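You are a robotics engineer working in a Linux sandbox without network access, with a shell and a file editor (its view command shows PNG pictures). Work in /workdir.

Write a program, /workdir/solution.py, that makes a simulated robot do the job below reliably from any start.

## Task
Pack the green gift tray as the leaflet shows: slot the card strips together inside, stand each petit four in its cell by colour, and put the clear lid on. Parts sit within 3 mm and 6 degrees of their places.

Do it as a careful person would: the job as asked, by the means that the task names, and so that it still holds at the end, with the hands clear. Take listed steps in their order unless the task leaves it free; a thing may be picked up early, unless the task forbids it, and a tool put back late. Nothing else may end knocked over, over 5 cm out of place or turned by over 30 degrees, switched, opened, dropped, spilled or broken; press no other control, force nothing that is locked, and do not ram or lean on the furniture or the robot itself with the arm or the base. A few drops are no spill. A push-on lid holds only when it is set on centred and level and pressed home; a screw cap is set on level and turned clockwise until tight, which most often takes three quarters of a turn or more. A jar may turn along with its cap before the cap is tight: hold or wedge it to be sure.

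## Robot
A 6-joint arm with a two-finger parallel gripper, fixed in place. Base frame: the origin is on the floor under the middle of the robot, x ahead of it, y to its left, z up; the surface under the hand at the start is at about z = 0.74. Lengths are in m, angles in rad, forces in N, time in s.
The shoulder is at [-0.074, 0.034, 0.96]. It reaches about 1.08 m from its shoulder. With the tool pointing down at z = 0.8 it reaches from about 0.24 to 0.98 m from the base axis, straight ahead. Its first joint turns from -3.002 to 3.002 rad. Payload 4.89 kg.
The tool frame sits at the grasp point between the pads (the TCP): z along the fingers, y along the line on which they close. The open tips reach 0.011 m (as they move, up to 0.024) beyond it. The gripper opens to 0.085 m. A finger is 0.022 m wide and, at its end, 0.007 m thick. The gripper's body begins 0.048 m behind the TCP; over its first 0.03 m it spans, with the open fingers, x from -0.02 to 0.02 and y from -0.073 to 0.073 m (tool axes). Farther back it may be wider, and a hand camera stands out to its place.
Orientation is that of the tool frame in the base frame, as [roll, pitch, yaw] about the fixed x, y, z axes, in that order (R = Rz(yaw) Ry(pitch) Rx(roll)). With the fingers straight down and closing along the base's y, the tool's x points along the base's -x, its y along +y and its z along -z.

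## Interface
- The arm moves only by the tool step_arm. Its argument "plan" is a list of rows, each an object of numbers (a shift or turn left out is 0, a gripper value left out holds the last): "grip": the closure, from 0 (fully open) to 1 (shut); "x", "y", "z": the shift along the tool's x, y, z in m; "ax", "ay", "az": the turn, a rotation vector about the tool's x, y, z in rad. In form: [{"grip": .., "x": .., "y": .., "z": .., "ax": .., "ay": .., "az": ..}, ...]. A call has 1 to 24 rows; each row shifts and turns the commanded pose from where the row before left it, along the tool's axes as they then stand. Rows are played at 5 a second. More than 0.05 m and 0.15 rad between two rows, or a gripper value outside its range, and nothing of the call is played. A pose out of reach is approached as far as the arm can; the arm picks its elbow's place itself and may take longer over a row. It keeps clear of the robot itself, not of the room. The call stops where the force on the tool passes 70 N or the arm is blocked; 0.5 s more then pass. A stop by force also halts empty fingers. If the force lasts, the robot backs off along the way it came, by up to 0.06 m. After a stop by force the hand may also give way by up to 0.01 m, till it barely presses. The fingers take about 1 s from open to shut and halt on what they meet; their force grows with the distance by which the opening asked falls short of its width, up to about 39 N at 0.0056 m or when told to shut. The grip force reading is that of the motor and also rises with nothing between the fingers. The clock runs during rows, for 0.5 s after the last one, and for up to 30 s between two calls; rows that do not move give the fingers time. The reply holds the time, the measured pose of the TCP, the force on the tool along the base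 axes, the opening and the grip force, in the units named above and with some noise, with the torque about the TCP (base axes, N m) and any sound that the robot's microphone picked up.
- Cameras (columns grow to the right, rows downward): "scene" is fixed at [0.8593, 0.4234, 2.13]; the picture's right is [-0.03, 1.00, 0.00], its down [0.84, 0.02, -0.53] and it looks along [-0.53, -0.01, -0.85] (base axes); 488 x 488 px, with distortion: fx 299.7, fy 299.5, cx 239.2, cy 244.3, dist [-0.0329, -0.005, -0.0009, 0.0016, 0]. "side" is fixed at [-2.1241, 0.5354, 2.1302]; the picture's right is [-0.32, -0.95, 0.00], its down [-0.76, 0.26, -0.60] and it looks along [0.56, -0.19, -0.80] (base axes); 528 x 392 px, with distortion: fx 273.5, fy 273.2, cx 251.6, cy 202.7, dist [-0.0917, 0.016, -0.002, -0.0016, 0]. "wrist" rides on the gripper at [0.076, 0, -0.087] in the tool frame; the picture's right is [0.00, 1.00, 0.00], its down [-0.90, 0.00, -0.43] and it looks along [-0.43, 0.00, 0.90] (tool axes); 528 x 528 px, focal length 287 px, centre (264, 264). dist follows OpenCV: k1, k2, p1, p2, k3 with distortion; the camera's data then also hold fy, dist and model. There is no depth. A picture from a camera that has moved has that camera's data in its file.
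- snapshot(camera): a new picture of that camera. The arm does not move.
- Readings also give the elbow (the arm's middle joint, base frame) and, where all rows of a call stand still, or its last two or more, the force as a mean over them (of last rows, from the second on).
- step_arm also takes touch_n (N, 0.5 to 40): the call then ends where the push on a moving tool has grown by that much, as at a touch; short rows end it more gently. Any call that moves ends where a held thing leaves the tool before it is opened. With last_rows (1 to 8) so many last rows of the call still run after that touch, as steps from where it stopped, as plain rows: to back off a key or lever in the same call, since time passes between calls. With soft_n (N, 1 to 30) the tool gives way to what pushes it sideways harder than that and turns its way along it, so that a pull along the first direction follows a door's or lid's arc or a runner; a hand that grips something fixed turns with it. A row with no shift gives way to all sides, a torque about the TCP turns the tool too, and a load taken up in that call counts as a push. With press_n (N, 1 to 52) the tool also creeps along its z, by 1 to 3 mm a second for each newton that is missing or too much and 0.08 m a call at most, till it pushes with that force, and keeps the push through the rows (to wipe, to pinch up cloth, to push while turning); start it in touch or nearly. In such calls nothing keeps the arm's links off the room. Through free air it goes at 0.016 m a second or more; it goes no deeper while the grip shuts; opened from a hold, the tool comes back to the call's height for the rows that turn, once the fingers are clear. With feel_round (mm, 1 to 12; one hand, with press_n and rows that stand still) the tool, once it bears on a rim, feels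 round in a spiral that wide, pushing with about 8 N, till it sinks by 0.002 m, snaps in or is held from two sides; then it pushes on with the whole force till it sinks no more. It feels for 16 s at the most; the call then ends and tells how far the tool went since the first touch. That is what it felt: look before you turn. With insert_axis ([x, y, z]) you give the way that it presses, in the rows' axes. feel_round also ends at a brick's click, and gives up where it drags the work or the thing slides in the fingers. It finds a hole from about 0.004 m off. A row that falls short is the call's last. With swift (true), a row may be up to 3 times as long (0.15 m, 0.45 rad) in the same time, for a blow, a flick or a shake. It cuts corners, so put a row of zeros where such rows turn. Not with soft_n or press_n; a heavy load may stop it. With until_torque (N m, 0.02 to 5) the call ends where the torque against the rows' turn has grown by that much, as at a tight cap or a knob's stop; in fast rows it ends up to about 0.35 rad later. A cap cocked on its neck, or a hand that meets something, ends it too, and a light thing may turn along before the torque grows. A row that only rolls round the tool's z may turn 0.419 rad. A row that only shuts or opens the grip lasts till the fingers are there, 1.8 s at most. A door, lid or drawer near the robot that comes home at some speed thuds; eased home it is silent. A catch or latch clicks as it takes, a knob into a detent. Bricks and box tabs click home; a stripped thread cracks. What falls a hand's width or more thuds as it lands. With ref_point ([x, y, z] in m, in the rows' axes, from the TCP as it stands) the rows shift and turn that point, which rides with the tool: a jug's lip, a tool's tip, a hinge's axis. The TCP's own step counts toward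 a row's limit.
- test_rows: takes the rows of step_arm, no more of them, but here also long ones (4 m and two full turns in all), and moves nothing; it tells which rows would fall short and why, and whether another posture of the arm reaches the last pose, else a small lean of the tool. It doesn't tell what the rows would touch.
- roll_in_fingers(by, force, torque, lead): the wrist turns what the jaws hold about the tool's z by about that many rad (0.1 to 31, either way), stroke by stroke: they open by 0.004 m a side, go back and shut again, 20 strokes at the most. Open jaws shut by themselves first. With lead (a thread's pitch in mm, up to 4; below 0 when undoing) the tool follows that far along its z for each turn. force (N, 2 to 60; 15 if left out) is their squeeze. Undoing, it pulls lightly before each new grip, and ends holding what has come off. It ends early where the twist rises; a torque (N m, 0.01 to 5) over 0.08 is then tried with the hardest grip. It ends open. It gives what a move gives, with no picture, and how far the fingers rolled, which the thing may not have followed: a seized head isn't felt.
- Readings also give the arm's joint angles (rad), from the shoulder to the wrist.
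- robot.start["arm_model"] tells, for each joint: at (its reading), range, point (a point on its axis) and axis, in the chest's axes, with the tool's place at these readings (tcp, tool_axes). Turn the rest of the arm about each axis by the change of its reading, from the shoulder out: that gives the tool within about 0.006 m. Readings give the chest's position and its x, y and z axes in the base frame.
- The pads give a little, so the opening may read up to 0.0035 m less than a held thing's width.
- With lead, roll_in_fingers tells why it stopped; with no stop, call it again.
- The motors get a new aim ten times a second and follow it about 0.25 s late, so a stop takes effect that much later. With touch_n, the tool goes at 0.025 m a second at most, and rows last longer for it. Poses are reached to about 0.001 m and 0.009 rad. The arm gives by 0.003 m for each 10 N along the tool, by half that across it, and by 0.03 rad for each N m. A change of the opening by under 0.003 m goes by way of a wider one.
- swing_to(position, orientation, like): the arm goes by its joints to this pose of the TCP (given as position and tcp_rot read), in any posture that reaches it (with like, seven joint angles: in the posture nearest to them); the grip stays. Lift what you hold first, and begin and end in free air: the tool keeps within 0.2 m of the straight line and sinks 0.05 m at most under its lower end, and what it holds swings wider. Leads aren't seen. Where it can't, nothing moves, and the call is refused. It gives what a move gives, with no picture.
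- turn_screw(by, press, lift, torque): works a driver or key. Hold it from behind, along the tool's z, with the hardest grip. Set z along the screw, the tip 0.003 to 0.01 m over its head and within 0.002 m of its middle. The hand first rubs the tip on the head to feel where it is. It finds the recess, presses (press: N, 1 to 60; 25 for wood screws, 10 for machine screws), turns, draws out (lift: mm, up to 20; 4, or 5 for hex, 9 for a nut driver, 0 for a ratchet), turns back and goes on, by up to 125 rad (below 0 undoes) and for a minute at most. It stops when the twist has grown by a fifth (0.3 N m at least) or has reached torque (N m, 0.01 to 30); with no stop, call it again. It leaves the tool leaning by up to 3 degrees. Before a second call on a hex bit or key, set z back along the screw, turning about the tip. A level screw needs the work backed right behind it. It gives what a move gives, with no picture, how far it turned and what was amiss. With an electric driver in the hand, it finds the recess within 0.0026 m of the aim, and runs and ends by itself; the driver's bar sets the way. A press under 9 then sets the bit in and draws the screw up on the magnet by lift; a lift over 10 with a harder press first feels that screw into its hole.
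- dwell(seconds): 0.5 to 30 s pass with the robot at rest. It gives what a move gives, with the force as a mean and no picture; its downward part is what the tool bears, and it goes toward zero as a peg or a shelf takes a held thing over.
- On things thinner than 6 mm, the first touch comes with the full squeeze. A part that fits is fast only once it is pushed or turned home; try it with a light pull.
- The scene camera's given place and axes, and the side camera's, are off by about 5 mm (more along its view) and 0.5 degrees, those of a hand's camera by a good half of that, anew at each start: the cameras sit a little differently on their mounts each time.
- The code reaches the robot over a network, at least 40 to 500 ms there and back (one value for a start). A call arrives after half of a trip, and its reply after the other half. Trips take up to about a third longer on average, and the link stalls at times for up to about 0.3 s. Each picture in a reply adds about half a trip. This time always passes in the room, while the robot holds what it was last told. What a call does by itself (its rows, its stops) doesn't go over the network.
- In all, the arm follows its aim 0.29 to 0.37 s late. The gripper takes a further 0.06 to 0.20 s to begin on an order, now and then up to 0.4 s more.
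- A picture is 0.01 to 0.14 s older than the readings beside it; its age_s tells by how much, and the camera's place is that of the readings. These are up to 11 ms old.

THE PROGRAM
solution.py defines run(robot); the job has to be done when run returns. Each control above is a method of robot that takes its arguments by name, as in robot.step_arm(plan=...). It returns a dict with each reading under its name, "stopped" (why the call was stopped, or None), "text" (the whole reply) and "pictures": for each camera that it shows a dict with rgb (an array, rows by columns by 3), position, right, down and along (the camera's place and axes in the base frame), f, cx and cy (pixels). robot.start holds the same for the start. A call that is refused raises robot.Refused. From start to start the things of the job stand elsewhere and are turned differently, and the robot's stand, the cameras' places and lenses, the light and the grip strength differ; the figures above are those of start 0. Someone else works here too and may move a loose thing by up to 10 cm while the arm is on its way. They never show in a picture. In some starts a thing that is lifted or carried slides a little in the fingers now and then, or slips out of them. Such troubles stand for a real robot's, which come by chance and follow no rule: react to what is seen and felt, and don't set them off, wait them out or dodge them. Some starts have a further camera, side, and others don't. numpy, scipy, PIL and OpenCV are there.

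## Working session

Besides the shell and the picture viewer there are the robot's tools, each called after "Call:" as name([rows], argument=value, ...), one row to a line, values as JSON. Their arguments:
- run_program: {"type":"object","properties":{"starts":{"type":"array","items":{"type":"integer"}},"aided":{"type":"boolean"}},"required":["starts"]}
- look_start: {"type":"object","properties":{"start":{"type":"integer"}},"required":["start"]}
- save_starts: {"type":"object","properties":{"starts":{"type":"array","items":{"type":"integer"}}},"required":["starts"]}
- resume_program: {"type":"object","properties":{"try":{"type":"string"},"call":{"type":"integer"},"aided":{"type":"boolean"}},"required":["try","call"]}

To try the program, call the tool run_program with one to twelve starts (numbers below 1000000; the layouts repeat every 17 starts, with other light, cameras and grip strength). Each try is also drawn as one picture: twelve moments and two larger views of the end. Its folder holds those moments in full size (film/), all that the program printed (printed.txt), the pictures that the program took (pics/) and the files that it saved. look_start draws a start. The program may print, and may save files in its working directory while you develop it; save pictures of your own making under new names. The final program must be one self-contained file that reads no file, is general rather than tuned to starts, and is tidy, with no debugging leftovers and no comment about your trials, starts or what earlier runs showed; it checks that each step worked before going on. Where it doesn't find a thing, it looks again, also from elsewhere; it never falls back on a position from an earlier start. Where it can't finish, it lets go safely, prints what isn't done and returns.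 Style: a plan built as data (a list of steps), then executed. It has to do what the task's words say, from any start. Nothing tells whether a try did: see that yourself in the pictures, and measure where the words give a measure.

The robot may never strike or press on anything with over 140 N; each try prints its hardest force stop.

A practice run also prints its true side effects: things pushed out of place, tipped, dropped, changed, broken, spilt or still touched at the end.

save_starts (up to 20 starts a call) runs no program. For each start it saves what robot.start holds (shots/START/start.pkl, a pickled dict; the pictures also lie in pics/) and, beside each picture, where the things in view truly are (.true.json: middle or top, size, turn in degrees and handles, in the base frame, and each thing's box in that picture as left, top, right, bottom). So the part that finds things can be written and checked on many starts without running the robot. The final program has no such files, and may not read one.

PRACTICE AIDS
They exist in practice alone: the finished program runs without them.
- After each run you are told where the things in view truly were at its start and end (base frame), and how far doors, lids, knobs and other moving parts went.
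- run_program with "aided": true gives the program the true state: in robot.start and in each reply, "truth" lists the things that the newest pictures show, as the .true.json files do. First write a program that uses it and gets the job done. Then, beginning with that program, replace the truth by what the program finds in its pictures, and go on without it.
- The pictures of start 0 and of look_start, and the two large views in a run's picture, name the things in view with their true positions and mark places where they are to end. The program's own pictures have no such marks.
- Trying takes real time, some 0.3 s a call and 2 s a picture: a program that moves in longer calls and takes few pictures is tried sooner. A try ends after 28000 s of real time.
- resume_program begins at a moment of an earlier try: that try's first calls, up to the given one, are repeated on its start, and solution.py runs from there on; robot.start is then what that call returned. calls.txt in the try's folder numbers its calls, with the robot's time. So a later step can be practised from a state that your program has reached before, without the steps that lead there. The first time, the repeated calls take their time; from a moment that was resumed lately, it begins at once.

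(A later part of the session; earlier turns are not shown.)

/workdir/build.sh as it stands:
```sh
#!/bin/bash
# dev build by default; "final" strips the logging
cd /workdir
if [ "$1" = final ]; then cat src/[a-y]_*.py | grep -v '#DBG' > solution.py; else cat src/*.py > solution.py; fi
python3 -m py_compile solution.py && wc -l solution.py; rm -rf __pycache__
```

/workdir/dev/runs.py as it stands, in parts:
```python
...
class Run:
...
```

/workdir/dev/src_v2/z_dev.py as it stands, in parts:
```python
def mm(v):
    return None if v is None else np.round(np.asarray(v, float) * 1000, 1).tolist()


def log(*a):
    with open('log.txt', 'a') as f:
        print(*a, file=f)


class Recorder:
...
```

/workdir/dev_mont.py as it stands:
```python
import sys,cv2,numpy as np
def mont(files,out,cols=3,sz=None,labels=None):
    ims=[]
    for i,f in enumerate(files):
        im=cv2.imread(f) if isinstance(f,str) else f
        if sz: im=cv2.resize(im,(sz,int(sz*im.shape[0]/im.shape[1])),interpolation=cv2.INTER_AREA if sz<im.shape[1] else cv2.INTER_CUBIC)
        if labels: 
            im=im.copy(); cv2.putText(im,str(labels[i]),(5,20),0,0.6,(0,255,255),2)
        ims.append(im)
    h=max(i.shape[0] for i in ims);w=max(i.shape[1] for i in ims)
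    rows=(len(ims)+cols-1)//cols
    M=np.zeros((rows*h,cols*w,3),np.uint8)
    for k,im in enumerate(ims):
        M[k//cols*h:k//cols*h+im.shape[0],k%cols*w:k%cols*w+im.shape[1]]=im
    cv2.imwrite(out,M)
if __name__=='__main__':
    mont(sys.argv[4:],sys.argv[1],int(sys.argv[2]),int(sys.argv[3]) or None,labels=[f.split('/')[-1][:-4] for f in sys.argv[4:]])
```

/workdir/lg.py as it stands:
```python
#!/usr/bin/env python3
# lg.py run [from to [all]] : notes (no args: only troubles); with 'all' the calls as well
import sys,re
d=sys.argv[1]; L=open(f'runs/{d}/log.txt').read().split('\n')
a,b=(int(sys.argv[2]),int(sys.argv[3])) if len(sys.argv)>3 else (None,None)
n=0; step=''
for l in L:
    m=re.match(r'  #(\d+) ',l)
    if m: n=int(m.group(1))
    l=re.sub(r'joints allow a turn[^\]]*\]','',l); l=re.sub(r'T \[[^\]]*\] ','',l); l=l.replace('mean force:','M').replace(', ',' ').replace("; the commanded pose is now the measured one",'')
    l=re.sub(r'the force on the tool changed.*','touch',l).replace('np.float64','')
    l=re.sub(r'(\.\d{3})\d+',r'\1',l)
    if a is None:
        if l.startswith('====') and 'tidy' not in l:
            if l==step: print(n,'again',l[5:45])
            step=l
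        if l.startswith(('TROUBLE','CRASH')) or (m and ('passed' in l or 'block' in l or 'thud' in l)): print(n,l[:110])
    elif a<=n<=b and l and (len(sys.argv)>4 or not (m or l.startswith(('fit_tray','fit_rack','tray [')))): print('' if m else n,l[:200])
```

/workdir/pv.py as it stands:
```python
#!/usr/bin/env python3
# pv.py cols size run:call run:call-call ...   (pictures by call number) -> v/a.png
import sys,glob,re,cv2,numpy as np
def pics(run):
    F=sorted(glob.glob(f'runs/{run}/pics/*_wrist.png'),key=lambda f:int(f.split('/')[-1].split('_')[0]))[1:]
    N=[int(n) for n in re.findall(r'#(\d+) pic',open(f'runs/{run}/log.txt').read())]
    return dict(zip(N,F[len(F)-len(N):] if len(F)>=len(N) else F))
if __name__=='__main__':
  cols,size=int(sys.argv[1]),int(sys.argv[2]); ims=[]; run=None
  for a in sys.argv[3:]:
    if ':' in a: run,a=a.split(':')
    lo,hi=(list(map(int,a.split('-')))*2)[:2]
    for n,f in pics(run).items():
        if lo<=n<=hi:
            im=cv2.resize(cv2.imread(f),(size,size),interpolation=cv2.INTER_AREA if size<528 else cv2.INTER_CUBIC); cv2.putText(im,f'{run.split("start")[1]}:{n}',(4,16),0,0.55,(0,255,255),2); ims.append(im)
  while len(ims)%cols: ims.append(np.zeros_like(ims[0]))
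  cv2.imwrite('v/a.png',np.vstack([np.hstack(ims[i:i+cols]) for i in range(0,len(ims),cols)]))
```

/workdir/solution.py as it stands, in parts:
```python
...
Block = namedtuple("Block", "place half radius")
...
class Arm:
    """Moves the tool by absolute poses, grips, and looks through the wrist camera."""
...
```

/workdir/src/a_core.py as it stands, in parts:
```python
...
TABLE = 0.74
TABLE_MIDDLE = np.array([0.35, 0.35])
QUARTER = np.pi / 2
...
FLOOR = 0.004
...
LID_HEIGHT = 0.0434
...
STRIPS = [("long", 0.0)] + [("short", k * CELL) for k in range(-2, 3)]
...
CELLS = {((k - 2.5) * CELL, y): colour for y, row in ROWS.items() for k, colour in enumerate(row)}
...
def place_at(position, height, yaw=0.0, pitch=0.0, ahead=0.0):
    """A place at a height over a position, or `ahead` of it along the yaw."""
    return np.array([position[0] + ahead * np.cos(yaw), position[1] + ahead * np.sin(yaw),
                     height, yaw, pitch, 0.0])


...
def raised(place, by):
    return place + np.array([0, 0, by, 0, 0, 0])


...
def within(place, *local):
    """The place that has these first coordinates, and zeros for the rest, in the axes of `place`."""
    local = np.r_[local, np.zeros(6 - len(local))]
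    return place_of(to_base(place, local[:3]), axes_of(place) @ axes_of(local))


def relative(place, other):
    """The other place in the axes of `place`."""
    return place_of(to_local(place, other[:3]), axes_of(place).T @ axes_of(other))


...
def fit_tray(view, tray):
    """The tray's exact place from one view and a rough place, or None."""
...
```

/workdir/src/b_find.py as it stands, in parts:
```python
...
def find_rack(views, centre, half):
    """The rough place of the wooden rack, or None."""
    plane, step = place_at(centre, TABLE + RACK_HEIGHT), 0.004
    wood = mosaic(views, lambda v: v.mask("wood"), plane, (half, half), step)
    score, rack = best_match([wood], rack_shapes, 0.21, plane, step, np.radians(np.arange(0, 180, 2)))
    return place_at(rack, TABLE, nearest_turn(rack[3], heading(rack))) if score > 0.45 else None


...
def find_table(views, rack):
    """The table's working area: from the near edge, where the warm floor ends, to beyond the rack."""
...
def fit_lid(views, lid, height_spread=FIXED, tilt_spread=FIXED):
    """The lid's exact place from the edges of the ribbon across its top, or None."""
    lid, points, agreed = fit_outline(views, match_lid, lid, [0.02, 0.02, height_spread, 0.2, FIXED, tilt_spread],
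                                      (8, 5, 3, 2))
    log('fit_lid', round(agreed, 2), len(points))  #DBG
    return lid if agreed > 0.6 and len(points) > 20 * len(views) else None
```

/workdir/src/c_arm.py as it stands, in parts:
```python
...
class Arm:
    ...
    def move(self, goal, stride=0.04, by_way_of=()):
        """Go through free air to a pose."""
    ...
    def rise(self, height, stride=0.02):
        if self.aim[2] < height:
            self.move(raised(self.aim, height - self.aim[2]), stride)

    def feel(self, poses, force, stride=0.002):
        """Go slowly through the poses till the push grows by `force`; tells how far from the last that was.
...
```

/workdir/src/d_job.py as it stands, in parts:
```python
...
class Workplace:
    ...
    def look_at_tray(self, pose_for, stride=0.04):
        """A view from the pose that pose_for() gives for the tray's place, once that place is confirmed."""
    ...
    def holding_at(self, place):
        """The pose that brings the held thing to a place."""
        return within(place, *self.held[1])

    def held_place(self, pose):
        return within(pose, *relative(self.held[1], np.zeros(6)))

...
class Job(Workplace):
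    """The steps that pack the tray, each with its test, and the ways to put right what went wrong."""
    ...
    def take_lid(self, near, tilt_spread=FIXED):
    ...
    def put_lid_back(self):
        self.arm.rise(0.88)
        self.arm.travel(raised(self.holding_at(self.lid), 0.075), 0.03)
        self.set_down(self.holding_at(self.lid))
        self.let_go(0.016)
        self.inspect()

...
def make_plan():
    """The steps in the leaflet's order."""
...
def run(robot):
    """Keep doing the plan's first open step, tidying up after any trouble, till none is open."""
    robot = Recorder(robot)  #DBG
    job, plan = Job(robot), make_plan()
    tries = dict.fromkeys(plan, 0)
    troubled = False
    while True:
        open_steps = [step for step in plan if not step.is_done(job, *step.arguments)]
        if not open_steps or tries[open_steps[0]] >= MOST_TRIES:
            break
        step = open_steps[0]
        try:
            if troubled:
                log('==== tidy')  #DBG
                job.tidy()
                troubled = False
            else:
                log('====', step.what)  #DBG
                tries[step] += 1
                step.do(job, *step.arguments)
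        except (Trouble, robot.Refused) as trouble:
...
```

```bash
cd /workdir; ./lg.py 013_start35 0 30 all | cut -c1-260; for s in 37 40 45; do ./lg.py 013_start$s; grep -E "^(short_of|press_home|lid )" runs/013_start$s/log.txt | sed 's/short_of//' | tr '\n' '|' | cut -c1-500; echo; grep ^inspect runs/013_start$s/log.txt | tail -1 | sed 's/np.float64//g'| cut -c1-450; done
```

```text
0 ==== find the parts and check the camera
   #1 t1.4 n3  [330.3 407.9 1083.7] [-3.142 0.0 3.141] F [-0.4 -0.1 0.4] w 0.085 0.1 M [0.0 0.14 0.11]
   #2 t5.2 n15  [103.1 498.0 1180.0] [-3.138 0.103 -1.655] F [0.2 0.7 0.5] w 0.085 0.1 M [-0.08 -0.04 0.18]
   #3 pic
   #4 t8.4 n11  [401.0 365.2 1179.9] [-3.14 0.101 -2.323] F [1.1 -0.5 0.9] w 0.085 0.1 M [0.5 -0.38 -0.05]
   #5 pic
   #6 t11.5 n10  [548.4 104.3 1178.5] [-3.14 0.099 -2.929] F [0.1 -0.3 -1.1] w 0.085 0.1 M [0.07 -0.54 0.06]
   #7 pic
7 survey [518.0 602.0 740.0 -837.8 0.0 0.0] [654.0 346.0 740.0 802.9 0.0 0.0] [383.0 446.0 783.4 -733.0 0.0 0.0] [('pink' [91.0 673.0]) ('brown' [71.0 787.0]) ('pink' [225.0 700.0]) ('pink' [274.0 765.0
   #8 t22.9 n18  [517.5 602.3 1049.7] [3.14 -0.004 -2.409] F [-0.5 0.3 -0.6] w 0.085 0.0 M [-0.31 0.59 -0.23]
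   #9 pic
9 fit_tray 0.8 51 155
9 tray [3.4 -5.8 -12.1]
   #10 t24.6 n3  [520.7 596.5 1049.5] [3.14 -0.002 -2.417] F [0.5 -0.3 -0.2] w 0.085 0.1 M [0.08 -0.01 0.3]
   #11 pic
11 fit_tray 0.79 43 160
11 tray [-0.2 0.1 4.0]
   #12 t29.1 n17  [580.2 528.8 818.2] [-3.136 0.002 2.297] F [-0.3 -0.6 -0.1] w 0.085 0.0 M [0.54 0.0 -0.14]
   #13 pic
   #14 t31.6 n7  [520.6 596.1 908.8] [-3.136 0.002 2.297] F [0.6 -0.2 -0.6] w 0.085 0.2 M [-0.4 -0.15 0.21]
   #15 pic
   #16 t35.7 n15  [519.7 596.3 1049.1] [-3.14 0.003 -2.417] F [0.1 -0.6 -0.6] w 0.085 0.0 M [-0.03 -0.03 0.27]
   #17 pic
   #18 t38.4 n8  [447.3 529.3 869.3] [3.142 0.353 -2.417] F [0.5 -0.6 0.1] w 0.085 0.1 M [-0.11 0.06 0.3]
   #19 pic
   #20 t41.0 n8  [535.5 608.5 878.6] [-3.14 -0.353 -2.419] F [0.5 0.2 -0.9] w 0.085 0.0 M [-0.47 -0.07 0.82]
   #21 pic
   #22 t45.5 n17  [521.0 596.2 909.0] [3.14 0.002 -0.848] F [-0.4 -0.2 -0.5] w 0.085 0.1 M [-0.27 0.06 -0.02]
   #23 pic
   #24 t48.0 n7  [461.2 663.6 819.9] [3.14 0.002 -0.85] F [-0.4 0.8 0.3] w 0.085 0.0 M [0.17 0.09 -0.43]
   #25 pic
25 mount [0.0 0.4 -0.4 -2.1 -0.2 -0.2] [1082.0 1013.7 740.0 -315.0 0.0 0.0] inf
25 TROUBLE the views of the tray do not agree
25 ==== tidy
   #26 t50.2 n4  [461.5 663.3 849.3] [3.14 0.002 -0.85] F [-0.1 0.9 -0.2] w 0.085 0.0 M [-0.07 0.05 0.35]
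26 ==== find the parts and check the camera
   #27 t52.2 n6  [461.0 663.8 999.8] [3.14 0.002 -0.85] F [0.1 -0.2 -0.2] w 0.085 0.1 M [-0.48 -0.12 0.63]
   #28 t53.6 n3  [461.0 663.8 999.7] [3.14 0.002 -0.85] F [0.0 0.0 -0.3] w 0.085 0.1 M [0.05 -0.09 0.23]
   #29 t57.4 n15  [103.2 497.6 1178.8] [-3.138 0.101 -1.658] F [0.6 0.5 0.5] w 0.085 0.0 M [-0.35 -0.13 0.23]
   #30 pic
 0.1| -0.3| -0.2| -0.4| 0.2| -0.2|lid [317.0, 317.0, 783.4, -837.8, 0.0, 0.0] [317.4, 317.6, 783.4, -826.4, 0.0, 0.0]|lid in hand [0.1, -0.2, -0.2, 0.2, 0.0, 0.0]|lid  -0.3|lid end [-0.9, 0.6, -0.0, -0.4, 0.0, -3.9]|

inspect [2.8, 1.2, 0.2, -0.3, -0.1, -4.9] {(0, 1): ('g', [0.2, -0.2]), (1, 1): ('p', [-0.3, -0.2]), (2, 1): ('b', [0.3, -0.7]), (3, 1): ('g', [0.2, 0.1]), (4, 1): ('p', [-0.0, 0.4]), (5, 1): ('b', [-0.3, -0.0]), (0, 0): ('b', [-0.2, 0.2]), (1, 0): ('p', [-0.2, 1.0]), (2, 0): ('g', [0.2, -0.1]), (3, 0): ('b', [0.0, 0.2]), (4, 0): ('p', [-0.4, 1.6]), (5, 0): ('g', [-0.0, -0.5])}
167 TROUBLE the petit four is not clearly seen
172 again stand a brown petit four at (120 24) mm
 0.1| 0.2| 0.2| 0.2| 0.1| -0.1|lid [374.0, 377.0, 783.4, -628.3, 0.0, 0.0] [371.8, 376.6, 783.4, -622.1, 0.0, 0.0]|lid in hand [0.3, -0.3, 0.1, -0.8, -0.0, 0.0]|lid  0.2|lid end [-0.3, 0.3, 0.3, 0.7, 0.0, -4.7]|

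inspect [-0.5, 3.0, 7.2, 0.4, -0.1, -5.1] {(0, 1): ('g', [0.1, 0.2]), (1, 1): ('p', [0.2, 0.5]), (2, 1): ('b', [0.6, 0.1]), (3, 1): ('g', [0.3, -0.8]), (4, 1): ('p', [0.5, 0.2]), (5, 1): ('b', [0.4, 0.7]), (0, 0): ('b', [0.5, -0.5]), (1, 0): ('p', [1.3, 0.3]), (2, 0): ('g', [0.5, -0.3]), (3, 0): ('b', [0.4, 0.3]), (4, 0): ('p', [-0.5, 0.2]), (5, 0): ('g', [-0.3, -1.4])}
 -0.1| 0.0| -0.3| 0.0| 0.0| 0.3|lid [227.0, 449.0, 783.4, -733.0, 0.0, 0.0] [227.0, 448.4, 783.4, -763.6, -0.0, 0.0]|lid in hand [0.1, -0.2, -0.5, 1.0, 0.0, 0.0]|lid  14.8|lid in hand [-0.1, -0.5, 0.1, 8.2, -0.0, 0.0]|lid  19.7|lid in hand [0.0, 0.4, -0.0, -10.5, 0.0, 0.0]|lid  -0.3|lid end [0.6, 0.5, 0.4, 0.1, 0.0, -1.3]|

inspect [-2.3, 8.9, 9.4, -1.2, -8.8, -14.4] {(0, 1): ('g', [-0.3, -0.9]), (1, 1): ('p', [0.1, 1.0]), (2, 1): ('b', [-0.7, 1.1]), (3, 1): ('g', [-0.3, -0.7]), (4, 1): ('p', [0.2, -0.5]), (5, 1): ('b', [-0.8, 0.7]), (0, 0): ('b', [-1.0, 0.4]), (1, 0): ('p', [-0.0, 0.9]), (2, 0): ('g', [-0.3, 0.2]), (3, 0): ('b', [-0.5, -0.4]), (4, 0): ('p', [-1.4, -0.1]), (5, 0): ('g', [-1.7, -0.1])}
```

```bash
cd /workdir; ./lg.py 013_start35 34 60 all | grep -v pic | cut -c1-250 | head -14;  ./lg.py 013_start45 372 395 all | cut -c1-150; ./pv.py 3 528 013_start45:370-390
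```

```text
34 survey [558.0 642.0 740.0 -890.1 0.0 0.0] [658.0 346.0 740.0 802.9 0.0 0.0] [380.0 446.0 783.4 -733.0 0.0 0.0] [('pink' [92.0 673.0]) ('brown' [71.0 787.0]) ('pink' [225.0 700.0]) ('pink' [274.0 765.0
   #35 t74.5 n19  [556.3 641.6 1048.0] [3.14 0.002 -2.464] F [-0.3 -0.5 0.6] w 0.085 0.0 M [-0.24 0.61 -0.05]
36 fit_tray 0.81 59 148
36 tray [2.0 -5.9 20.8]
   #37 t76.2 n3  [558.4 636.2 1048.1] [3.14 0.002 -2.438] F [0.1 -0.4 -0.2] w 0.085 0.0 M [0.16 -0.13 -0.27]
38 fit_tray 0.78 50 149
38 tray [0.2 -0.4 2.9]
   #39 t80.7 n17  [616.4 566.0 818.5] [-3.138 -0.001 2.271] F [-0.3 0.2 -0.6] w 0.085 0.1 M [0.18 0.18 -0.47]
   #41 t83.2 n7  [558.1 634.9 907.7] [-3.138 -0.001 2.271] F [0.1 0.2 -0.3] w 0.085 0.0 M [-0.3 -0.14 0.29]
   #43 t87.2 n15  [559.4 635.3 1048.5] [-3.138 0.0 -2.438] F [0.2 0.0 -0.4] w 0.085 0.1 M [0.01 -0.1 0.15]
   #45 t89.9 n8  [481.8 571.5 868.8] [-3.138 0.346 -2.437] F [-0.4 0.2 -0.5] w 0.085 0.1 M [0.04 -0.29 -0.19]
   #47 t92.3 n8  [570.5 646.3 878.7] [-3.14 -0.326 -2.438] F [0.1 -0.6 -0.1] w 0.085 0.0 out of reach approached as far as the arm can: row 6 (row 6: the arm is stretched; short by 0.004 m and 0.017 ra
47 TROUBLE a pose is out of reach
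47 ==== tidy
   #372 t794.8 n7  [227.1 448.7 829.1] [-3.14 -0.004 2.374] F [0.6 0.6 -0.7] w 0.022 30.3 M [0.01 -0.11 -0.53]
   #373 t796.8 n5  [227.4 448.5 879.3] [-3.14 -0.003 2.375] F [-0.1 0.5 -0.6] w 0.022 30.9 M [-0.29 -0.37 -0.37]
   #374 t799.9 n10  [371.0 626.4 889.2] [3.138 -0.002 2.348] F [-0.2 -0.4 -0.9] w 0.022 30.6 M [0.36 0.56 -0.37]
   #375 pic
375 fit_tray 0.44 27 50
375 tray [-0.1 -0.1 -0.8]
375 fit_lid 1.0 40
375 lid in hand [0.1 -0.2 -0.5 1.0 0.0 0.0]
   #376 t802.6 n5  [391.0 604.4 853.7] [3.138 -0.002 2.348] F [-0.2 -0.4 -0.8] w 0.022 30.4 M [0.39 -0.36 -0.74]
   #377 t806.7 n24 {'touch_n': 6} [393.0 604.2 829.7] [-3.141 -0.01 2.349] F [0.8 -1.3 -0.9] w 0.022 30.7 stopped in row 16: touch
377 lid short_of 14.8
   #378 t809.4 n8  [391.9 604.3 880.7] [-3.141 -0.002 2.349] F [-0.1 1.0 -0.7] w 0.022 30.9 M [0.08 -0.11 -0.44]
   #379 t811.2 n4  [372.3 625.1 890.3] [-3.141 -0.002 2.349] F [0.6 0.8 0.5] w 0.022 30.7 M [-0.06 -0.08 -0.47]
   #380 pic
380 fit_tray 0.44 28 50
380 tray [-0.3 0.5 0.6]
380 fit_lid 1.0 40
380 lid in hand [-0.1 -0.5 0.1 8.2 -0.0 0.0]
   #381 t813.9 n5  [392.0 604.7 854.5] [-3.14 0.0 2.341] F [-0.7 -0.4 0.1] w 0.022 31.0 M [0.11 -0.1 -0.87]
   #382 t817.7 n24 {'touch_n': 6} [392.2 604.8 834.5] [3.138 0.009 2.339] F [-0.7 -0.3 1.3] w 0.022 31.3 stopped in row 14: touch
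382 lid short_of 19.7
   #383 t820.1 n7  [391.7 604.2 879.4] [-3.141 -0.005 2.34] F [0.4 -0.1 -0.7] w 0.022 30.5 M [0.01 0.22 -0.51]
   #384 t822.0 n4  [371.7 624.9 888.9] [-3.141 -0.005 2.34] F [-1.5 -0.6 -0.7] w 0.022 30.6 M [0.04 0.39 -0.68]
   #385 pic
385 fit_tray 0.44 25 51
385 tray [-0.2 0.2 -0.1]
385 fit_lid 1.0 40
385 lid in hand [0.0 0.4 -0.0 -10.5 0.0 0.0]
   #386 t824.7 n5  [391.7 604.0 854.3] [-3.141 -0.005 2.349] F [0.1 -0.2 -0.9] w 0.022 30.9 M [-0.15 -0.36 -1.09]
   #387 t830.4 n24 {'touch_n': 6} [392.0 604.6 814.5] [3.14 0.007 2.351] F [0.3 0.2 -0.6] w 0.022 30.9 stopped in row 24: touch
387 lid short_of -0.3
   #388 t833.3 n9 {'touch_n': 18} [392.2 604.8 814.4] [3.14 0.006 2.351] F [-4.1 -4.3 16.2] w 0.022 30.9 
388   feel [1.0 -0.1 7.9 -2.4 -10.0 1.6]
   #389 t835.8 n3  [392.3 604.9 814.5] [3.14 0.006 2.351] F [-0.1 -0.6 -0.8] w 0.038 0.1 M [0.11 0.08 0.07]
   #390 t838.2 n7  [391.8 605.1 845.6] [3.14 -0.004 2.351] F [0.3 0.5 -0.1] w 0.038 0.0 M [-0.02 -0.22 0.16]
   #391 t840.3 n5  [376.7 618.6 877.0] [3.14 -0.004 2.351] F [-0.4 0.6 -0.3] w 0.038 0.0 M [-0.2 0.19 0.0]
   #392 pic
   #393 t842.9 n5  [432.4 561.7 956.4] [3.14 -0.004 2.351] F [0.2 -0.3 -0.1] w 0.038 0.1 M [-0.02 -0.77 0.36]
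   #394 pic
394 fit_lid 1.0 102
394 fit_tray 0.46 43 44
394 lid end [0.6 0.5 0.4 0.1 0.0 -1.3]
   #395 t845.4 n4  [433.9 562.1 996.4] [3.14 -0.004 2.351] F [0.2 0.4 0.3] w 0.038 0.1 M [-0.46 -0.11 0.55]
```

View /workdir/v/a.png

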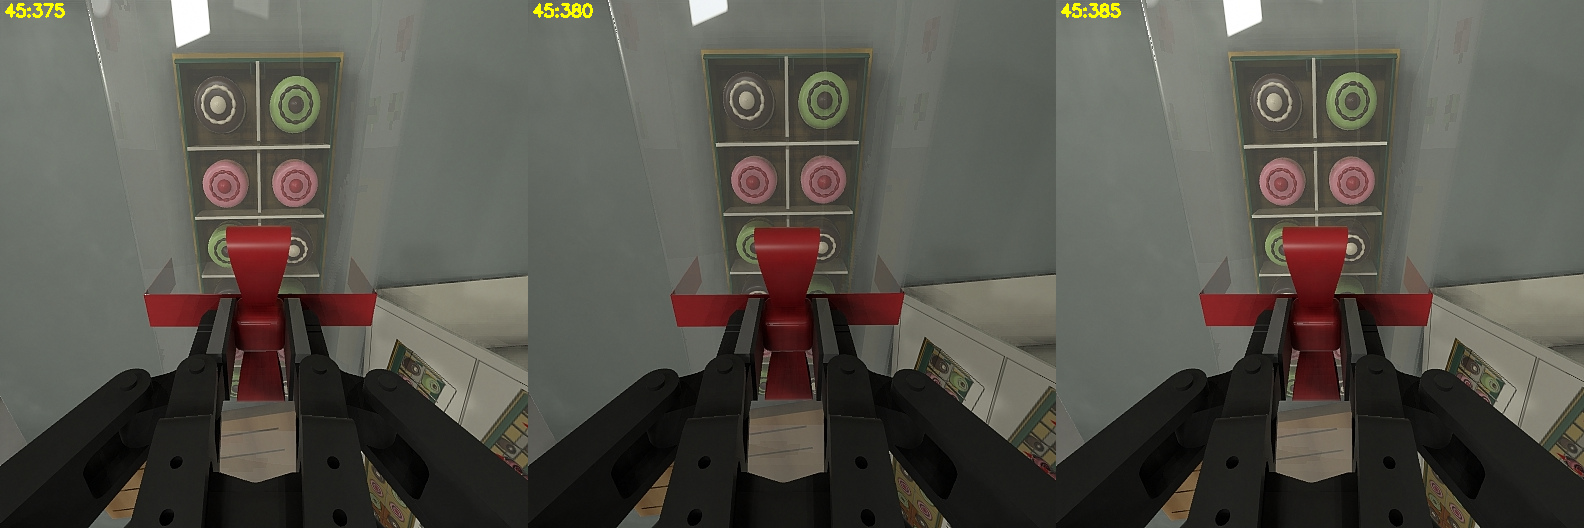

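```bash
cd /workdir; python3 - <<'E'
f='src/z_dev.py'; s=open(f).read()
s+='''

def keep(job):
    import pickle
    def plain(v):
        return tuple(v) if isinstance(v, Block) else v
    with open('states.pkl', 'ab') as f:
        pickle.dump((job.arm.robot.n, {k: plain(v) for k, v in vars(job).items() if k != 'arm'}, {k: v for k, v in vars(job.arm).items() if k not in ('robot', 'reading')}), f)


def new_job(robot):
    if 'RESUME' not in globals():
        return Job(robot)
    import pickle, base64
    n, j, a = pickle.loads(base64.b64decode(RESUME))
    job, arm = Job.__new__(Job), Arm.__new__(Arm)
    vars(job).update(j); vars(arm).update(a); job.arm, arm.robot, robot.n = arm, robot, n
    job.table = job.table and Block(*job.table)
    arm.reading = robot.step_arm(plan=[{"z": 0.0}])
    log('mount', mm(arm.mount), mm(job.tray), 0); log('offset', mm(arm.offset))
    return job
'''
open(f,'w').write(s)
f='src/d_job.py'; s=open(f).read()
s=s.replace('''    job, plan = Job(robot), make_plan()
''','''    job, plan = Job(robot), make_plan()  #FINAL
    job, plan = new_job(robot), make_plan()  #DBG
    globals().get('PRELUDE', id)(job)  #DBG
''').replace('''        step = open_steps[0]
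''','''        step = open_steps[0]
        keep(job)  #DBG
''')
open(f,'w').write(s)
open('build.sh','w').write('''#!/bin/bash
# dev build by default (extra files are appended); "final" strips the logging
cd /workdir
if [ "$1" = final ]; then cat src/[a-y]_*.py | grep -v '#DBG' | sed 's/  #FINAL//' > solution.py; else cat src/*.py "$@" | grep -v '#FINAL' > solution.py; fi
python3 -m py_compile solution.py && wc -l solution.py; rm -rf __pycache__
''')
open('rs.py','w').write('''#!/usr/bin/env python3
# rs.py RUN CALL -> dev/resume.py holding the state kept at that call
import sys,pickle,base64
f=open(f'runs/{sys.argv[1]}/states.pkl','rb'); S={}
while True:
    try: s=pickle.load(f); S.setdefault(s[0],s)
    except EOFError: break
if len(sys.argv)<3: print(list(S))
else: open('dev/resume.py','w').write('RESUME = %r\\n'%base64.b64encode(pickle.dumps(S[int(sys.argv[2])])))
''')
E
chmod +x rs.py; ./lg.py 013_start37 350 386 | grep -E "====|^[0-9]+ lid" | cut -c1-80; grep -E "^  #36[0-9] " runs/013_start37/log.txt | cut -c1-90 | head -5
```

```text
361 ==== put the lid on
368 lid [317.0 317.0 783.4 -837.8 0.0 0.0] [317.4 317.6 783.4 -826.4 0.0 0.0]
376 lid in hand [0.1 -0.2 -0.2 0.2 0.0 0.0]
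378 lid short_of -0.3
385 lid end [-0.9 0.6 -0.0 -0.4 0.0 -3.9]
  #360 t652.0 n8  [420.6, 418.1, 930.9] [3.14, 0.002, -2.319] F [-0.4, 0.0, -0.2] T [-0.01
  #361 pic
  #362 t653.8 n3  [420.6, 418.1, 930.8] [3.14, 0.002, -2.319] F [-0.2, 0.4, -0.2] T [0.03,
  #363 t655.9 n7  [314.8, 315.3, 1000.6] [-3.14, 0.0, -2.243] F [0.0, -0.7, -0.7] T [0.0, 
  #364 pic
```

```bash
cd /workdir; python3 - <<'E'
exec(open('dev/runs.py').read())
import base64
R=Run('013_start37'); S=[R.view(n) for n in list(R.P)[:3]]; rack=find_rack(S,TABLE_MIDDLE,0.7); T=find_table(S,rack)
tray=fit_tray(R.view(361),place_at((0.4206,0.4181),TABLE,-0.748))
j=dict(table=tuple(T),tray=tray,rack=rack,lid=np.array([.317,.317,.7834,-.83,0,0]),racked=[],slotted={s:0.0 for s in STRIPS},loose=[],cells={c:(k,np.zeros(2)) for c,k in CELLS.items()},held=None,lost=None,calibrated=True)
a=dict(pivot=np.array([.06,0]),aim=place_at(tray,0.9305,tray[3]+QUARTER),offset=R.off,mount=R.mount)
open('dev/resume.py','w').write('RESUME = %r\n'%base64.b64encode(pickle.dumps((361,j,a))))
E
cat > dev/x_lid.py <<'E'


def run(robot):
    robot = Recorder(robot); self = new_job(robot); arm = self.arm
    def seat(): return place_at(self.tray, TABLE + FLOOR + LID_HEIGHT, self.tray[3])
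    for dx, dy in [(0,0),(1,0),(-1,0),(0,1),(0,-1),(0,2),(0,-2),(2,0),(-2,0),(0,3),(0,-3),(3,0),(-3,0)]:
        if not self.held: self.take_lid(self.lid)
        view = self.look_at_tray(lambda: within(self.holding_at(seat()), -0.03, 0, 0.075), 0.03)
        expected = self.held_place(view.pose)
        log('X inhand', mm(relative(expected, fit_lid([view], expected, 0.002))))
        s = within(seat(), dx / 1000, dy / 1000)
        arm.move(raised(self.holding_at(s), 0.04), 0.02)
        arm.feel([raised(self.holding_at(s), 0.022)], 3)
        e = relative(seat(), self.held_place(arm.pose))
        left = arm.feel([raised(self.holding_at(s), -0.006)], 3) - 0.006
        log('X', dx, dy, 'at 22:', mm(e), 'short', mm(left), 'end', mm(relative(seat(), self.held_place(arm.pose))))
        arm.rise(0.88, 0.01)
        if left > 0.004: self.put_lid_back()
E
./build.sh dev/resume.py dev/x_lid.py
```

```text
1685 solution.py
```

Call:
resume_program(try="013_start37", call=361)

```text
start 37: the program ran to its end; ended at 1020 s after 199 calls; force stops 0; side effects: none; picture: runs/014_start37/film.png
truly, at the start (base frame, m): green gift tray middle [0.417, 0.418, 0.752], turned -43.0 degrees; long card strip middle [0.675, 0.165, 0.759], turned 57.0 degrees; short card strip middle [0.532, 0.174, 0.759], turned 57.0 degrees; short card strip middle [0.566, 0.152, 0.759], turned 57.0 degrees; short card strip middle [0.599, 0.131, 0.759], turned 57.0 degrees; short card strip middle [0.609, 0.292, 0.759], turned 57.0 degrees; short card strip middle [0.642, 0.27, 0.759], turned 57.0 degrees; brown chocolate petit four middle [0.081, 0.576, 0.761], turned -45.0 degrees; pink raspberry petit four middle [0.073, 0.491, 0.757], turned 73.0 degrees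; green pistachio petit four middle [0.123, 0.446, 0.757], turned -60.0 degrees; brown chocolate petit four middle [0.068, 0.701, 0.757], turned 101.0 degrees; pink raspberry petit four middle [0.166, 0.576, 0.761], turned -45.0 degrees; green pistachio petit four middle [0.18, 0.509, 0.761], turned 167.0 degrees; green pistachio petit four middle [0.251, 0.576, 0.761], turned -45.0 degrees; pink raspberry petit four middle [0.209, 0.619, 0.761], turned -45.0 degrees; brown chocolate petit four middle [0.166, 0.661, 0.761], turned -45.0 degrees
truly, at the end (base frame, m): green gift tray middle [0.422, 0.417, 0.752], turned -43.0 degrees; long card strip middle [0.422, 0.417, 0.757], turned -43.0 degrees; short card strip middle [0.352, 0.482, 0.757], turned 47.0 degrees; short card strip middle [0.387, 0.45, 0.757], turned 47.0 degrees; short card strip middle [0.422, 0.417, 0.757], turned 47.0 degrees; short card strip middle [0.457, 0.384, 0.757], turned 47.0 degrees; short card strip middle [0.493, 0.352, 0.757], turned 47.0 degrees; brown chocolate petit four middle [0.421, 0.45, 0.761], turned -89.0 degrees; pink raspberry petit four middle [0.385, 0.484, 0.761], turned 33.0 degrees; green pistachio petit four middle [0.351, 0.517, 0.761], turned -93.0 degrees; brown chocolate petit four middle [0.318, 0.481, 0.761], turned 63.0 degrees; pink raspberry petit four middle [0.491, 0.386, 0.761], turned -79.0 degrees; green pistachio petit four middle [0.456, 0.418, 0.761], turned 137.0 degrees; green pistachio petit four middle [0.388, 0.416, 0.761], turned -69.0 degrees; pink raspberry petit four middle [0.353, 0.45, 0.761], turned -75.0 degrees; brown chocolate petit four middle [0.526, 0.353, 0.761], turned -80.0 degrees
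```

```bash
cd /workdir && grep -E "^X" runs/014_start37/log.txt; ls runs | tail -5; wc -l src/*.py; cat build.sh
```

```text
X inhand [0.2, -0.1, -0.1, -1.3, -0.0, 0.0]
X 0 0 at 22: [-0.4, 0.7, 21.1, 0.4, 0.0, 0.6] short -0.1 end [0.6, 0.4, -0.1, 0.4, 0.0, 0.6]
X inhand [0.3, -0.1, -0.1, -1.5, 0.0, 0.0]
X 1 0 at 22: [0.8, -0.3, 21.7, 0.6, 0.0, 0.6] short 0.7 end [1.1, 0.5, 0.7, 0.6, 0.0, -1.6]
X inhand [0.2, -0.1, -0.1, -1.5, -0.0, 0.0]
X -1 0 at 22: [-1.0, 0.4, 20.8, 1.6, 0.0, 0.6] short 0.0 end [-1.0, 0.6, -0.0, 1.6, 0.0, 0.6]
X inhand [0.2, -0.1, -0.1, -1.5, -0.0, 0.0]
X 0 1 at 22: [0.9, 1.9, 21.2, 1.7, 0.0, 0.6] short 19.8 end [1.0, 1.9, 19.8, 1.7, 0.0, -1.6]
X inhand [0.2, -0.2, -0.2, 2.5, 0.0, -0.0]
X 0 -1 at 22: [0.7, -1.2, 21.8, -2.9, 0.0, -0.4] short 0.1 end [0.9, -0.5, 0.1, -2.9, 0.0, -0.4]
X inhand [0.2, -0.2, -0.2, 2.1, 0.0, -0.0]
X 0 2 at 22: [0.5, 1.6, 21.8, -1.3, 0.0, -0.4] short 19.9 end [0.6, 1.9, 19.9, -1.3, 0.0, -0.4]
X inhand [0.1, -0.2, -0.0, -5.4, -0.0, -0.0]
X 0 -2 at 22: [0.4, -2.0, 22.4, -2.4, -4.0, 3.6] short 18.2 end [0.1, -1.9, 18.2, -2.4, -2.0, 3.6]
X inhand [0.0, -0.2, -0.1, 2.2, -0.0, -0.0]
X 2 0 at 22: [1.2, 0.7, 21.9, 4.6, 1.0, -4.6] short 0.0 end [1.1, -0.1, -0.0, 1.6, -2.0, 1.6]
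X inhand [0.0, -0.2, -0.2, 1.0, 0.0, 0.0]
X -2 0 at 22: [-2.5, 0.1, 22.1, 1.1, -2.0, 1.6] short 0.1 end [-1.5, 0.1, 0.1, 1.1, 2.0, 1.6]
X inhand [0.1, -0.2, -0.1, 0.3, 0.0, -0.0]
X 0 3 at 22: [-0.9, 2.5, 22.3, 0.2, 2.0, 0.6] short 19.9 end [-0.8, 2.5, 19.9, 0.2, 2.0, 0.6]
X inhand [-0.0, -0.2, -0.1, 5.5, 0.0, -0.0]
X 0 -3 at 22: [-0.0, -4.0, 20.7, 1.6, 1.0, 1.6] short 19.6 end [0.1, -3.7, 19.6, 1.6, 1.0, 3.6]
X inhand [0.0, -0.2, -0.2, 0.8, -0.0, -0.0]
X 3 0 at 22: [3.4, -0.0, 20.7, -3.7, 1.0, -2.6] short 2.4 end [2.8, 0.2, 2.4, -3.7, 1.0, -2.6]
X inhand [-0.1, -0.1, -0.3, -0.4, 0.0, 0.0]
X -3 0 at 22: [-3.1, -0.1, 22.3, -1.5, 1.0, -2.6] short 4.1 end [-2.3, 0.5, 4.1, 0.5, 7.0, -0.6]
013_start35
013_start37
013_start40
013_start45
014_start37
  393 src/a_core.py
  109 src/b_fallen.py
  205 src/b_find.py
  220 src/c_arm.py
  689 src/d_job.py
   51 src/z_dev.py
 1667 total
#!/bin/bash
# dev build by default (extra files are appended); "final" strips the logging
cd /workdir
if [ "$1" = final ]; then cat src/[a-y]_*.py | grep -v '#DBG' | sed 's/  #FINAL//' > solution.py; else cat src/*.py "$@" | grep -v '#FINAL' > solution.py; fi
python3 -m py_compile solution.py && wc -l solution.py; rm -rf __pycache__
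```

```bash
cd /workdir && cat src/c_arm.py
```

```text
# ---------------------------------------------------------------- the arm

class Arm:
    """Moves the tool by absolute poses, grips, and looks through the wrist camera."""

    def __init__(self, robot):
        self.robot, self.reading = robot, robot.start
        self.pivot = np.array(robot.start["arm_model"]["point"][0][:2])
        self.aim = self.pose
        self.offset = robot.start["pictures"]["wrist"]["position"] - to_base(self.aim, TOOL_AXES @ CAMERA_AT)
        self.mount = np.zeros(6)

    @property
    def pose(self):
        axes = Rotation.from_euler("xyz", self.reading["tcp_rot"]).as_matrix() @ TOOL_AXES
        pose = place_of(self.reading["position"], axes)
        pose[3] = nearest_turn(pose[3], self.polar(pose)[1], 2 * np.pi)
        return pose

    @property
    def opening(self):
        return self.reading["gripper_width"]

    def polar(self, point):
        """Distance and bearing from the first joint's axis."""
        return apart(point, self.pivot), heading(np.subtract(point[:2], self.pivot))

    def in_range(self, pose):
        """The pose with its yaw within the last joint's range."""
        bearing = self.polar(pose)[1]
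        turn = np.clip(nearest_turn(pose[3] - bearing, 0, 2 * np.pi), -2.95, 2.95)
        return np.r_[pose[:3], bearing + turn, pose[4:]]

    def leaning_out(self, pose, about=0.0):
        """The pose, its fingers tipped outward round a point so far beyond the TCP if the reach needs it."""
        distance, bearing = self.polar(pose)
        lacking = distance - 0.095 - np.sqrt(0.8 ** 2 - (max(pose[2], TRAVEL_HEIGHT) - 0.718) ** 2)
        lean = np.arcsin(np.clip(lacking / 0.24, 0, 0.45))
        axes = Rotation.from_rotvec(lean * np.array([np.sin(bearing), -np.cos(bearing), 0])).as_matrix() @ axes_of(pose)
        return place_of(to_base(pose, -about * UP) + about * axes[:, 2], axes)

    def way(self, start, end, stride):
        """Poses from one to another, swinging round the first joint's axis."""
        start, end = (np.r_[self.polar(pose), pose[2:]] for pose in (start, end))
        change = end - start
        length = np.linalg.norm(change[:3] * [1, max(start[0], end[0]), 1])
        count = int(np.ceil(max(length / stride, np.abs(change[3:]).sum() / min(10 * stride, 0.13), 1)))
        return [np.r_[self.pivot + p[0] * np.array([np.cos(p[1]), np.sin(p[1])]), p[2:]]
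                for p in np.linspace(start, end, count + 1)[1:]]

    def follow(self, poses, **options):
        """Play rows through the poses; tells whether a touch that was asked for ended them."""
        for first in range(0, len(poses), 24):
            rows = []
            for pose in poses[first:first + 24]:
                axes = axes_of(self.aim) @ TOOL_AXES
                turn = Rotation.from_matrix(axes.T @ axes_of(pose) @ TOOL_AXES).as_rotvec()
                change = np.r_[(pose[:3] - self.aim[:3]) @ axes, turn]
                rows.append(dict(zip(("x", "y", "z", "ax", "ay", "az"), change.tolist())))
                self.aim = pose
            self.reading = self.robot.step_arm(plan=rows, **options)
            stop = self.reading["stopped"]
            if stop and "as was asked" in stop:
                return True
            if stop or "out of reach" in self.reading["text"]:
                self.aim = self.pose
                raise Trouble(stop or "a pose is out of reach")
        return False

    def move(self, goal, stride=0.04, by_way_of=()):
        """Go through free air to a pose."""
        goal = self.in_range(goal)
        corners, poses = [self.aim, *by_way_of, goal], []
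        for start, end in zip(corners, corners[1:]):
            if np.abs(end - start).max() > 0.0002:
                poses += self.way(start, end, stride) + [end]
        self.follow(poses + [goal])
        if (np.abs(self.pose - goal) > np.repeat((0.007, 0.03), 3)).any():
            self.aim = self.pose
            self.follow(self.way(self.aim, goal, stride) + [goal])

    def travel(self, goal, stride=0.04):
        """Like move, but up first, then across above everything on the table, then down."""
        goal = self.in_range(goal)
        far = apart(self.aim, goal) > 0.012 or np.abs(self.aim - goal)[3:].max() > 0.12
        corners = [raised(pose, max(TRAVEL_HEIGHT - pose[2], 0)) for pose in (self.aim, goal)]
        self.move(goal, stride, corners if far else ())

    def rise(self, height, stride=0.02):
        if self.aim[2] < height:
            self.move(raised(self.aim, height - self.aim[2]), stride)

    def feel(self, poses, force, stride=0.002):
        """Go slowly through the poses till the push grows by `force`; tells how far from the last that was.

        Slow moves are the exact ones, so what is left over after one goes toward correcting the aim.
        """
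        poses = [self.in_range(pose) for pose in poses]
        for goal in poses:
            change, weights = goal - self.aim, np.repeat((1, 0.04), 3)
            if self.follow(self.way(self.aim, goal, stride), touch_n=force):
                self.aim = goal + change * ((self.pose - goal) * weights @ change) / (change * weights @ change)
                return max(np.linalg.norm((self.aim - poses[-1])[:3]), 0.0001)
        log('  feel', mm(self.pose - self.aim))  #DBG
        self.aim = self.aim + 0.35 * (self.pose - self.aim)
        return 0.0

    def grip(self, opening):
        closure = float(np.clip(1 - opening / FULL_OPENING, 0, 1))
        self.reading = self.robot.step_arm(plan=[{"grip": closure}, {"z": 0.0}, {"z": 0.0}])

    def look(self, table):
        picture = self.robot.snapshot(camera="wrist")["pictures"]["wrist"]
        return View(picture, self.opening, self.offset, self.mount, table)


# ---------------------------------------------------------------- choosing a grip

# A grip that "lands" goes on till the fingertips touch what the thing lies on.
Grip = namedtuple("Grip", "pose opening width merit lands by_way_of", defaults=(0.0, False, ()))


def grip_at(tips, left, up, opening, width, merit=0.0, lands=False):
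    """The grip with the fingertips' middle at a point, closing along `left`, the wrist toward `up`."""
    up = up - left * (up @ left)
    up = up / np.linalg.norm(up)
    pose = place_of(tips + up * tip_reach(width), np.stack([np.cross(left, up), left, up], 1))
    return Grip(pose, opening, width, merit, lands)


@lru_cache(maxsize=None)
def hand_points(opening):
    """Points on the fingers, the gripper's body and the camera, in a pose's axes."""
    tip, half = -tip_reach(0), opening / 2
    levels = [(tip + z, 0.011, half, half + thick) for z, thick in
              ((0, 0.0075), (0.005, 0.008), (0.01, 0.009), (0.015, 0.012), (0.02, 0.016), (0.03, 0.022))]
    levels += [(0.015, 0.021, half, half + 0.03), (0.048, 0.021, 0, 0.073), (0.08, 0.045, 0, 0.073)]
    points = [(x, side * y, z) for z, wide, inner, outer in levels for side in (-1, 1)
              for x in np.linspace(-wide, wide, 7) for y in np.linspace(inner, outer, 3)]
    return np.array(points + [(x, y, 0.075) for x in (-0.1, -0.06) for y in (-0.025, 0.025)])


def room(grip, blocks):
    """The least distance between the open hand at a grip and the blocks."""
    points = to_base(grip.pose, hand_points(grip.opening) + (0.003 * grip.lands + tip_reach(0) - tip_reach(grip.width)) * UP)
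    least = np.inf
    for block in blocks:
        local = to_local(block.place, points)
        out = np.abs(local[:, :2]) - block.half
        aside = np.hypot(*np.maximum(out, 0).T) + np.minimum(out.max(1), 0) - block.radius
        least = min(least, np.maximum(aside, local[:, 2]).min())
    return least


def best_grip(grips, blocks):
    """The grip with the most merit and room, or None where the hand fits nowhere."""
    rated = [(room(grip, blocks), grip) for grip in grips if axes_of(grip.pose)[2, 2] > 0.55]
    rated = [(4 * min(space, 0.003) + grip.merit, grip) for space, grip in rated if space > 0.0004]
    return max(rated, key=lambda pair: pair[0], default=(0, None))[1]


def squared(inside):
    """A thing's place in a pose's axes, once the shutting fingers have centred it and turned it square."""
    axes = axes_of(inside)
    side = axes[:, np.argmax(np.abs(axes[1]))]
    turn = Rotation.from_rotvec(np.cross(side * np.sign(side[1]), [0, 1, 0]))
    return place_of(inside[:3] * [1, abs(inside[1]) > 0.011, 1], turn.as_matrix() @ axes)


def along_strip(kind):
    last = STRIP_LENGTH[kind] / 2 - 0.0115
    return np.linspace(-last, last, 5 if kind == "short" else 17)


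def face_grips(kind, strip, edge, bearing):
    """Pinches of a fallen strip's faces from its upper (1) or lower (-1) edge."""
    along, _, up = (axes_of(strip) * edge).T
    for way in (along, -along):
        frame = place_of(np.zeros(3), np.stack([way, np.cross(up, way), up], 1))
        frame[5] -= np.clip(frame[5], -0.2, 0.2)
        for x in along_strip(kind):
            for depth in (0.006, 0.009, 0.013):
                tips = strip[:3] + x * along + (STRIP_HEIGHT / 2 - depth) * up
                merit = depth - 0.02 * abs(x) + 0.001 * np.cos(frame[3] - bearing)
                yield grip_at(tips, *axes_of(frame).T[1:], 0.014, STRIP_THICKNESS, merit)


def edge_grips(kind, strip):
    """Grips across a lying strip's height, with its upper edge to the hand's left."""
    along, normal, left = axes_of(strip).T
    up = normal * np.sign(normal[2])
    return [grip_at(strip[:3] + x * along - 0.001 * up, left, up, STRIP_HEIGHT + 2 * gap, STRIP_HEIGHT,
                    2 * gap - 0.03 * abs(x), lands=True) for x in along_strip(kind) for gap in (0.002, 0.0035, 0.005)]


def cake_grips(middle, axis, bearing):
    """Grips from above on a petit four whose axis has any direction."""
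    steep, ahead = abs(axis[2]), heading(axis)
    across = [(bearing + turn, -0.002 * abs(turn)) for turn in np.radians(np.arange(-90, 91, 10))]
    high = middle + np.sign(axis[2]) * axis * CAKE_HEIGHT / 2
    top = np.r_[middle[:2] + (high - middle)[:2] * steep, high[2]]
    sides = [(top, np.array([-np.sin(yaw), np.cos(yaw), 0]), merit)
             for yaw, merit in (across if steep > 0.95 else [(ahead, 0.0)])]
    if steep < 0.5:
        sides.append((middle + UP * CAKE_WIDTH / 2, axis, -0.008))
    best = 0.008 if axis[2] > 0.95 else 0.014       # a shallow hold lets an upright one down deep into its cell
    return [grip_at(point - depth * UP, left, UP, CAKE_WIDTH + 2 * gap, CAKE_WIDTH, merit + gap - 2 * abs(depth - best))
            for point, left, merit in sides for depth in (0.006, 0.008, 0.011, 0.014) for gap in (0.003, 0.006)
            if point[2] - depth > TABLE + 0.0115]


def cell_grip(tray, middle):
    """A grip on a petit four in a cell: one finger first nudges it toward the wall, to get down beside it."""
    x, y, _ = to_local(tray, middle[:3])
    over, down = GRID_TOP + 0.001, FLOOR + (0.023 if axes_of(middle)[2, 2] > 0.95 else 0.0212)
    path = [(min(abs(y) + 0.0025, 0.0315), over), (0.0355, over), (0.0315, over), (0.0315, down)]
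    poses = [within(tray, x, np.sign(y) * out, height + tip_reach(0.042)) for out, height in path]
    return Grip(poses[-1], 0.042, CAKE_WIDTH, by_way_of=poses[:-1])
```

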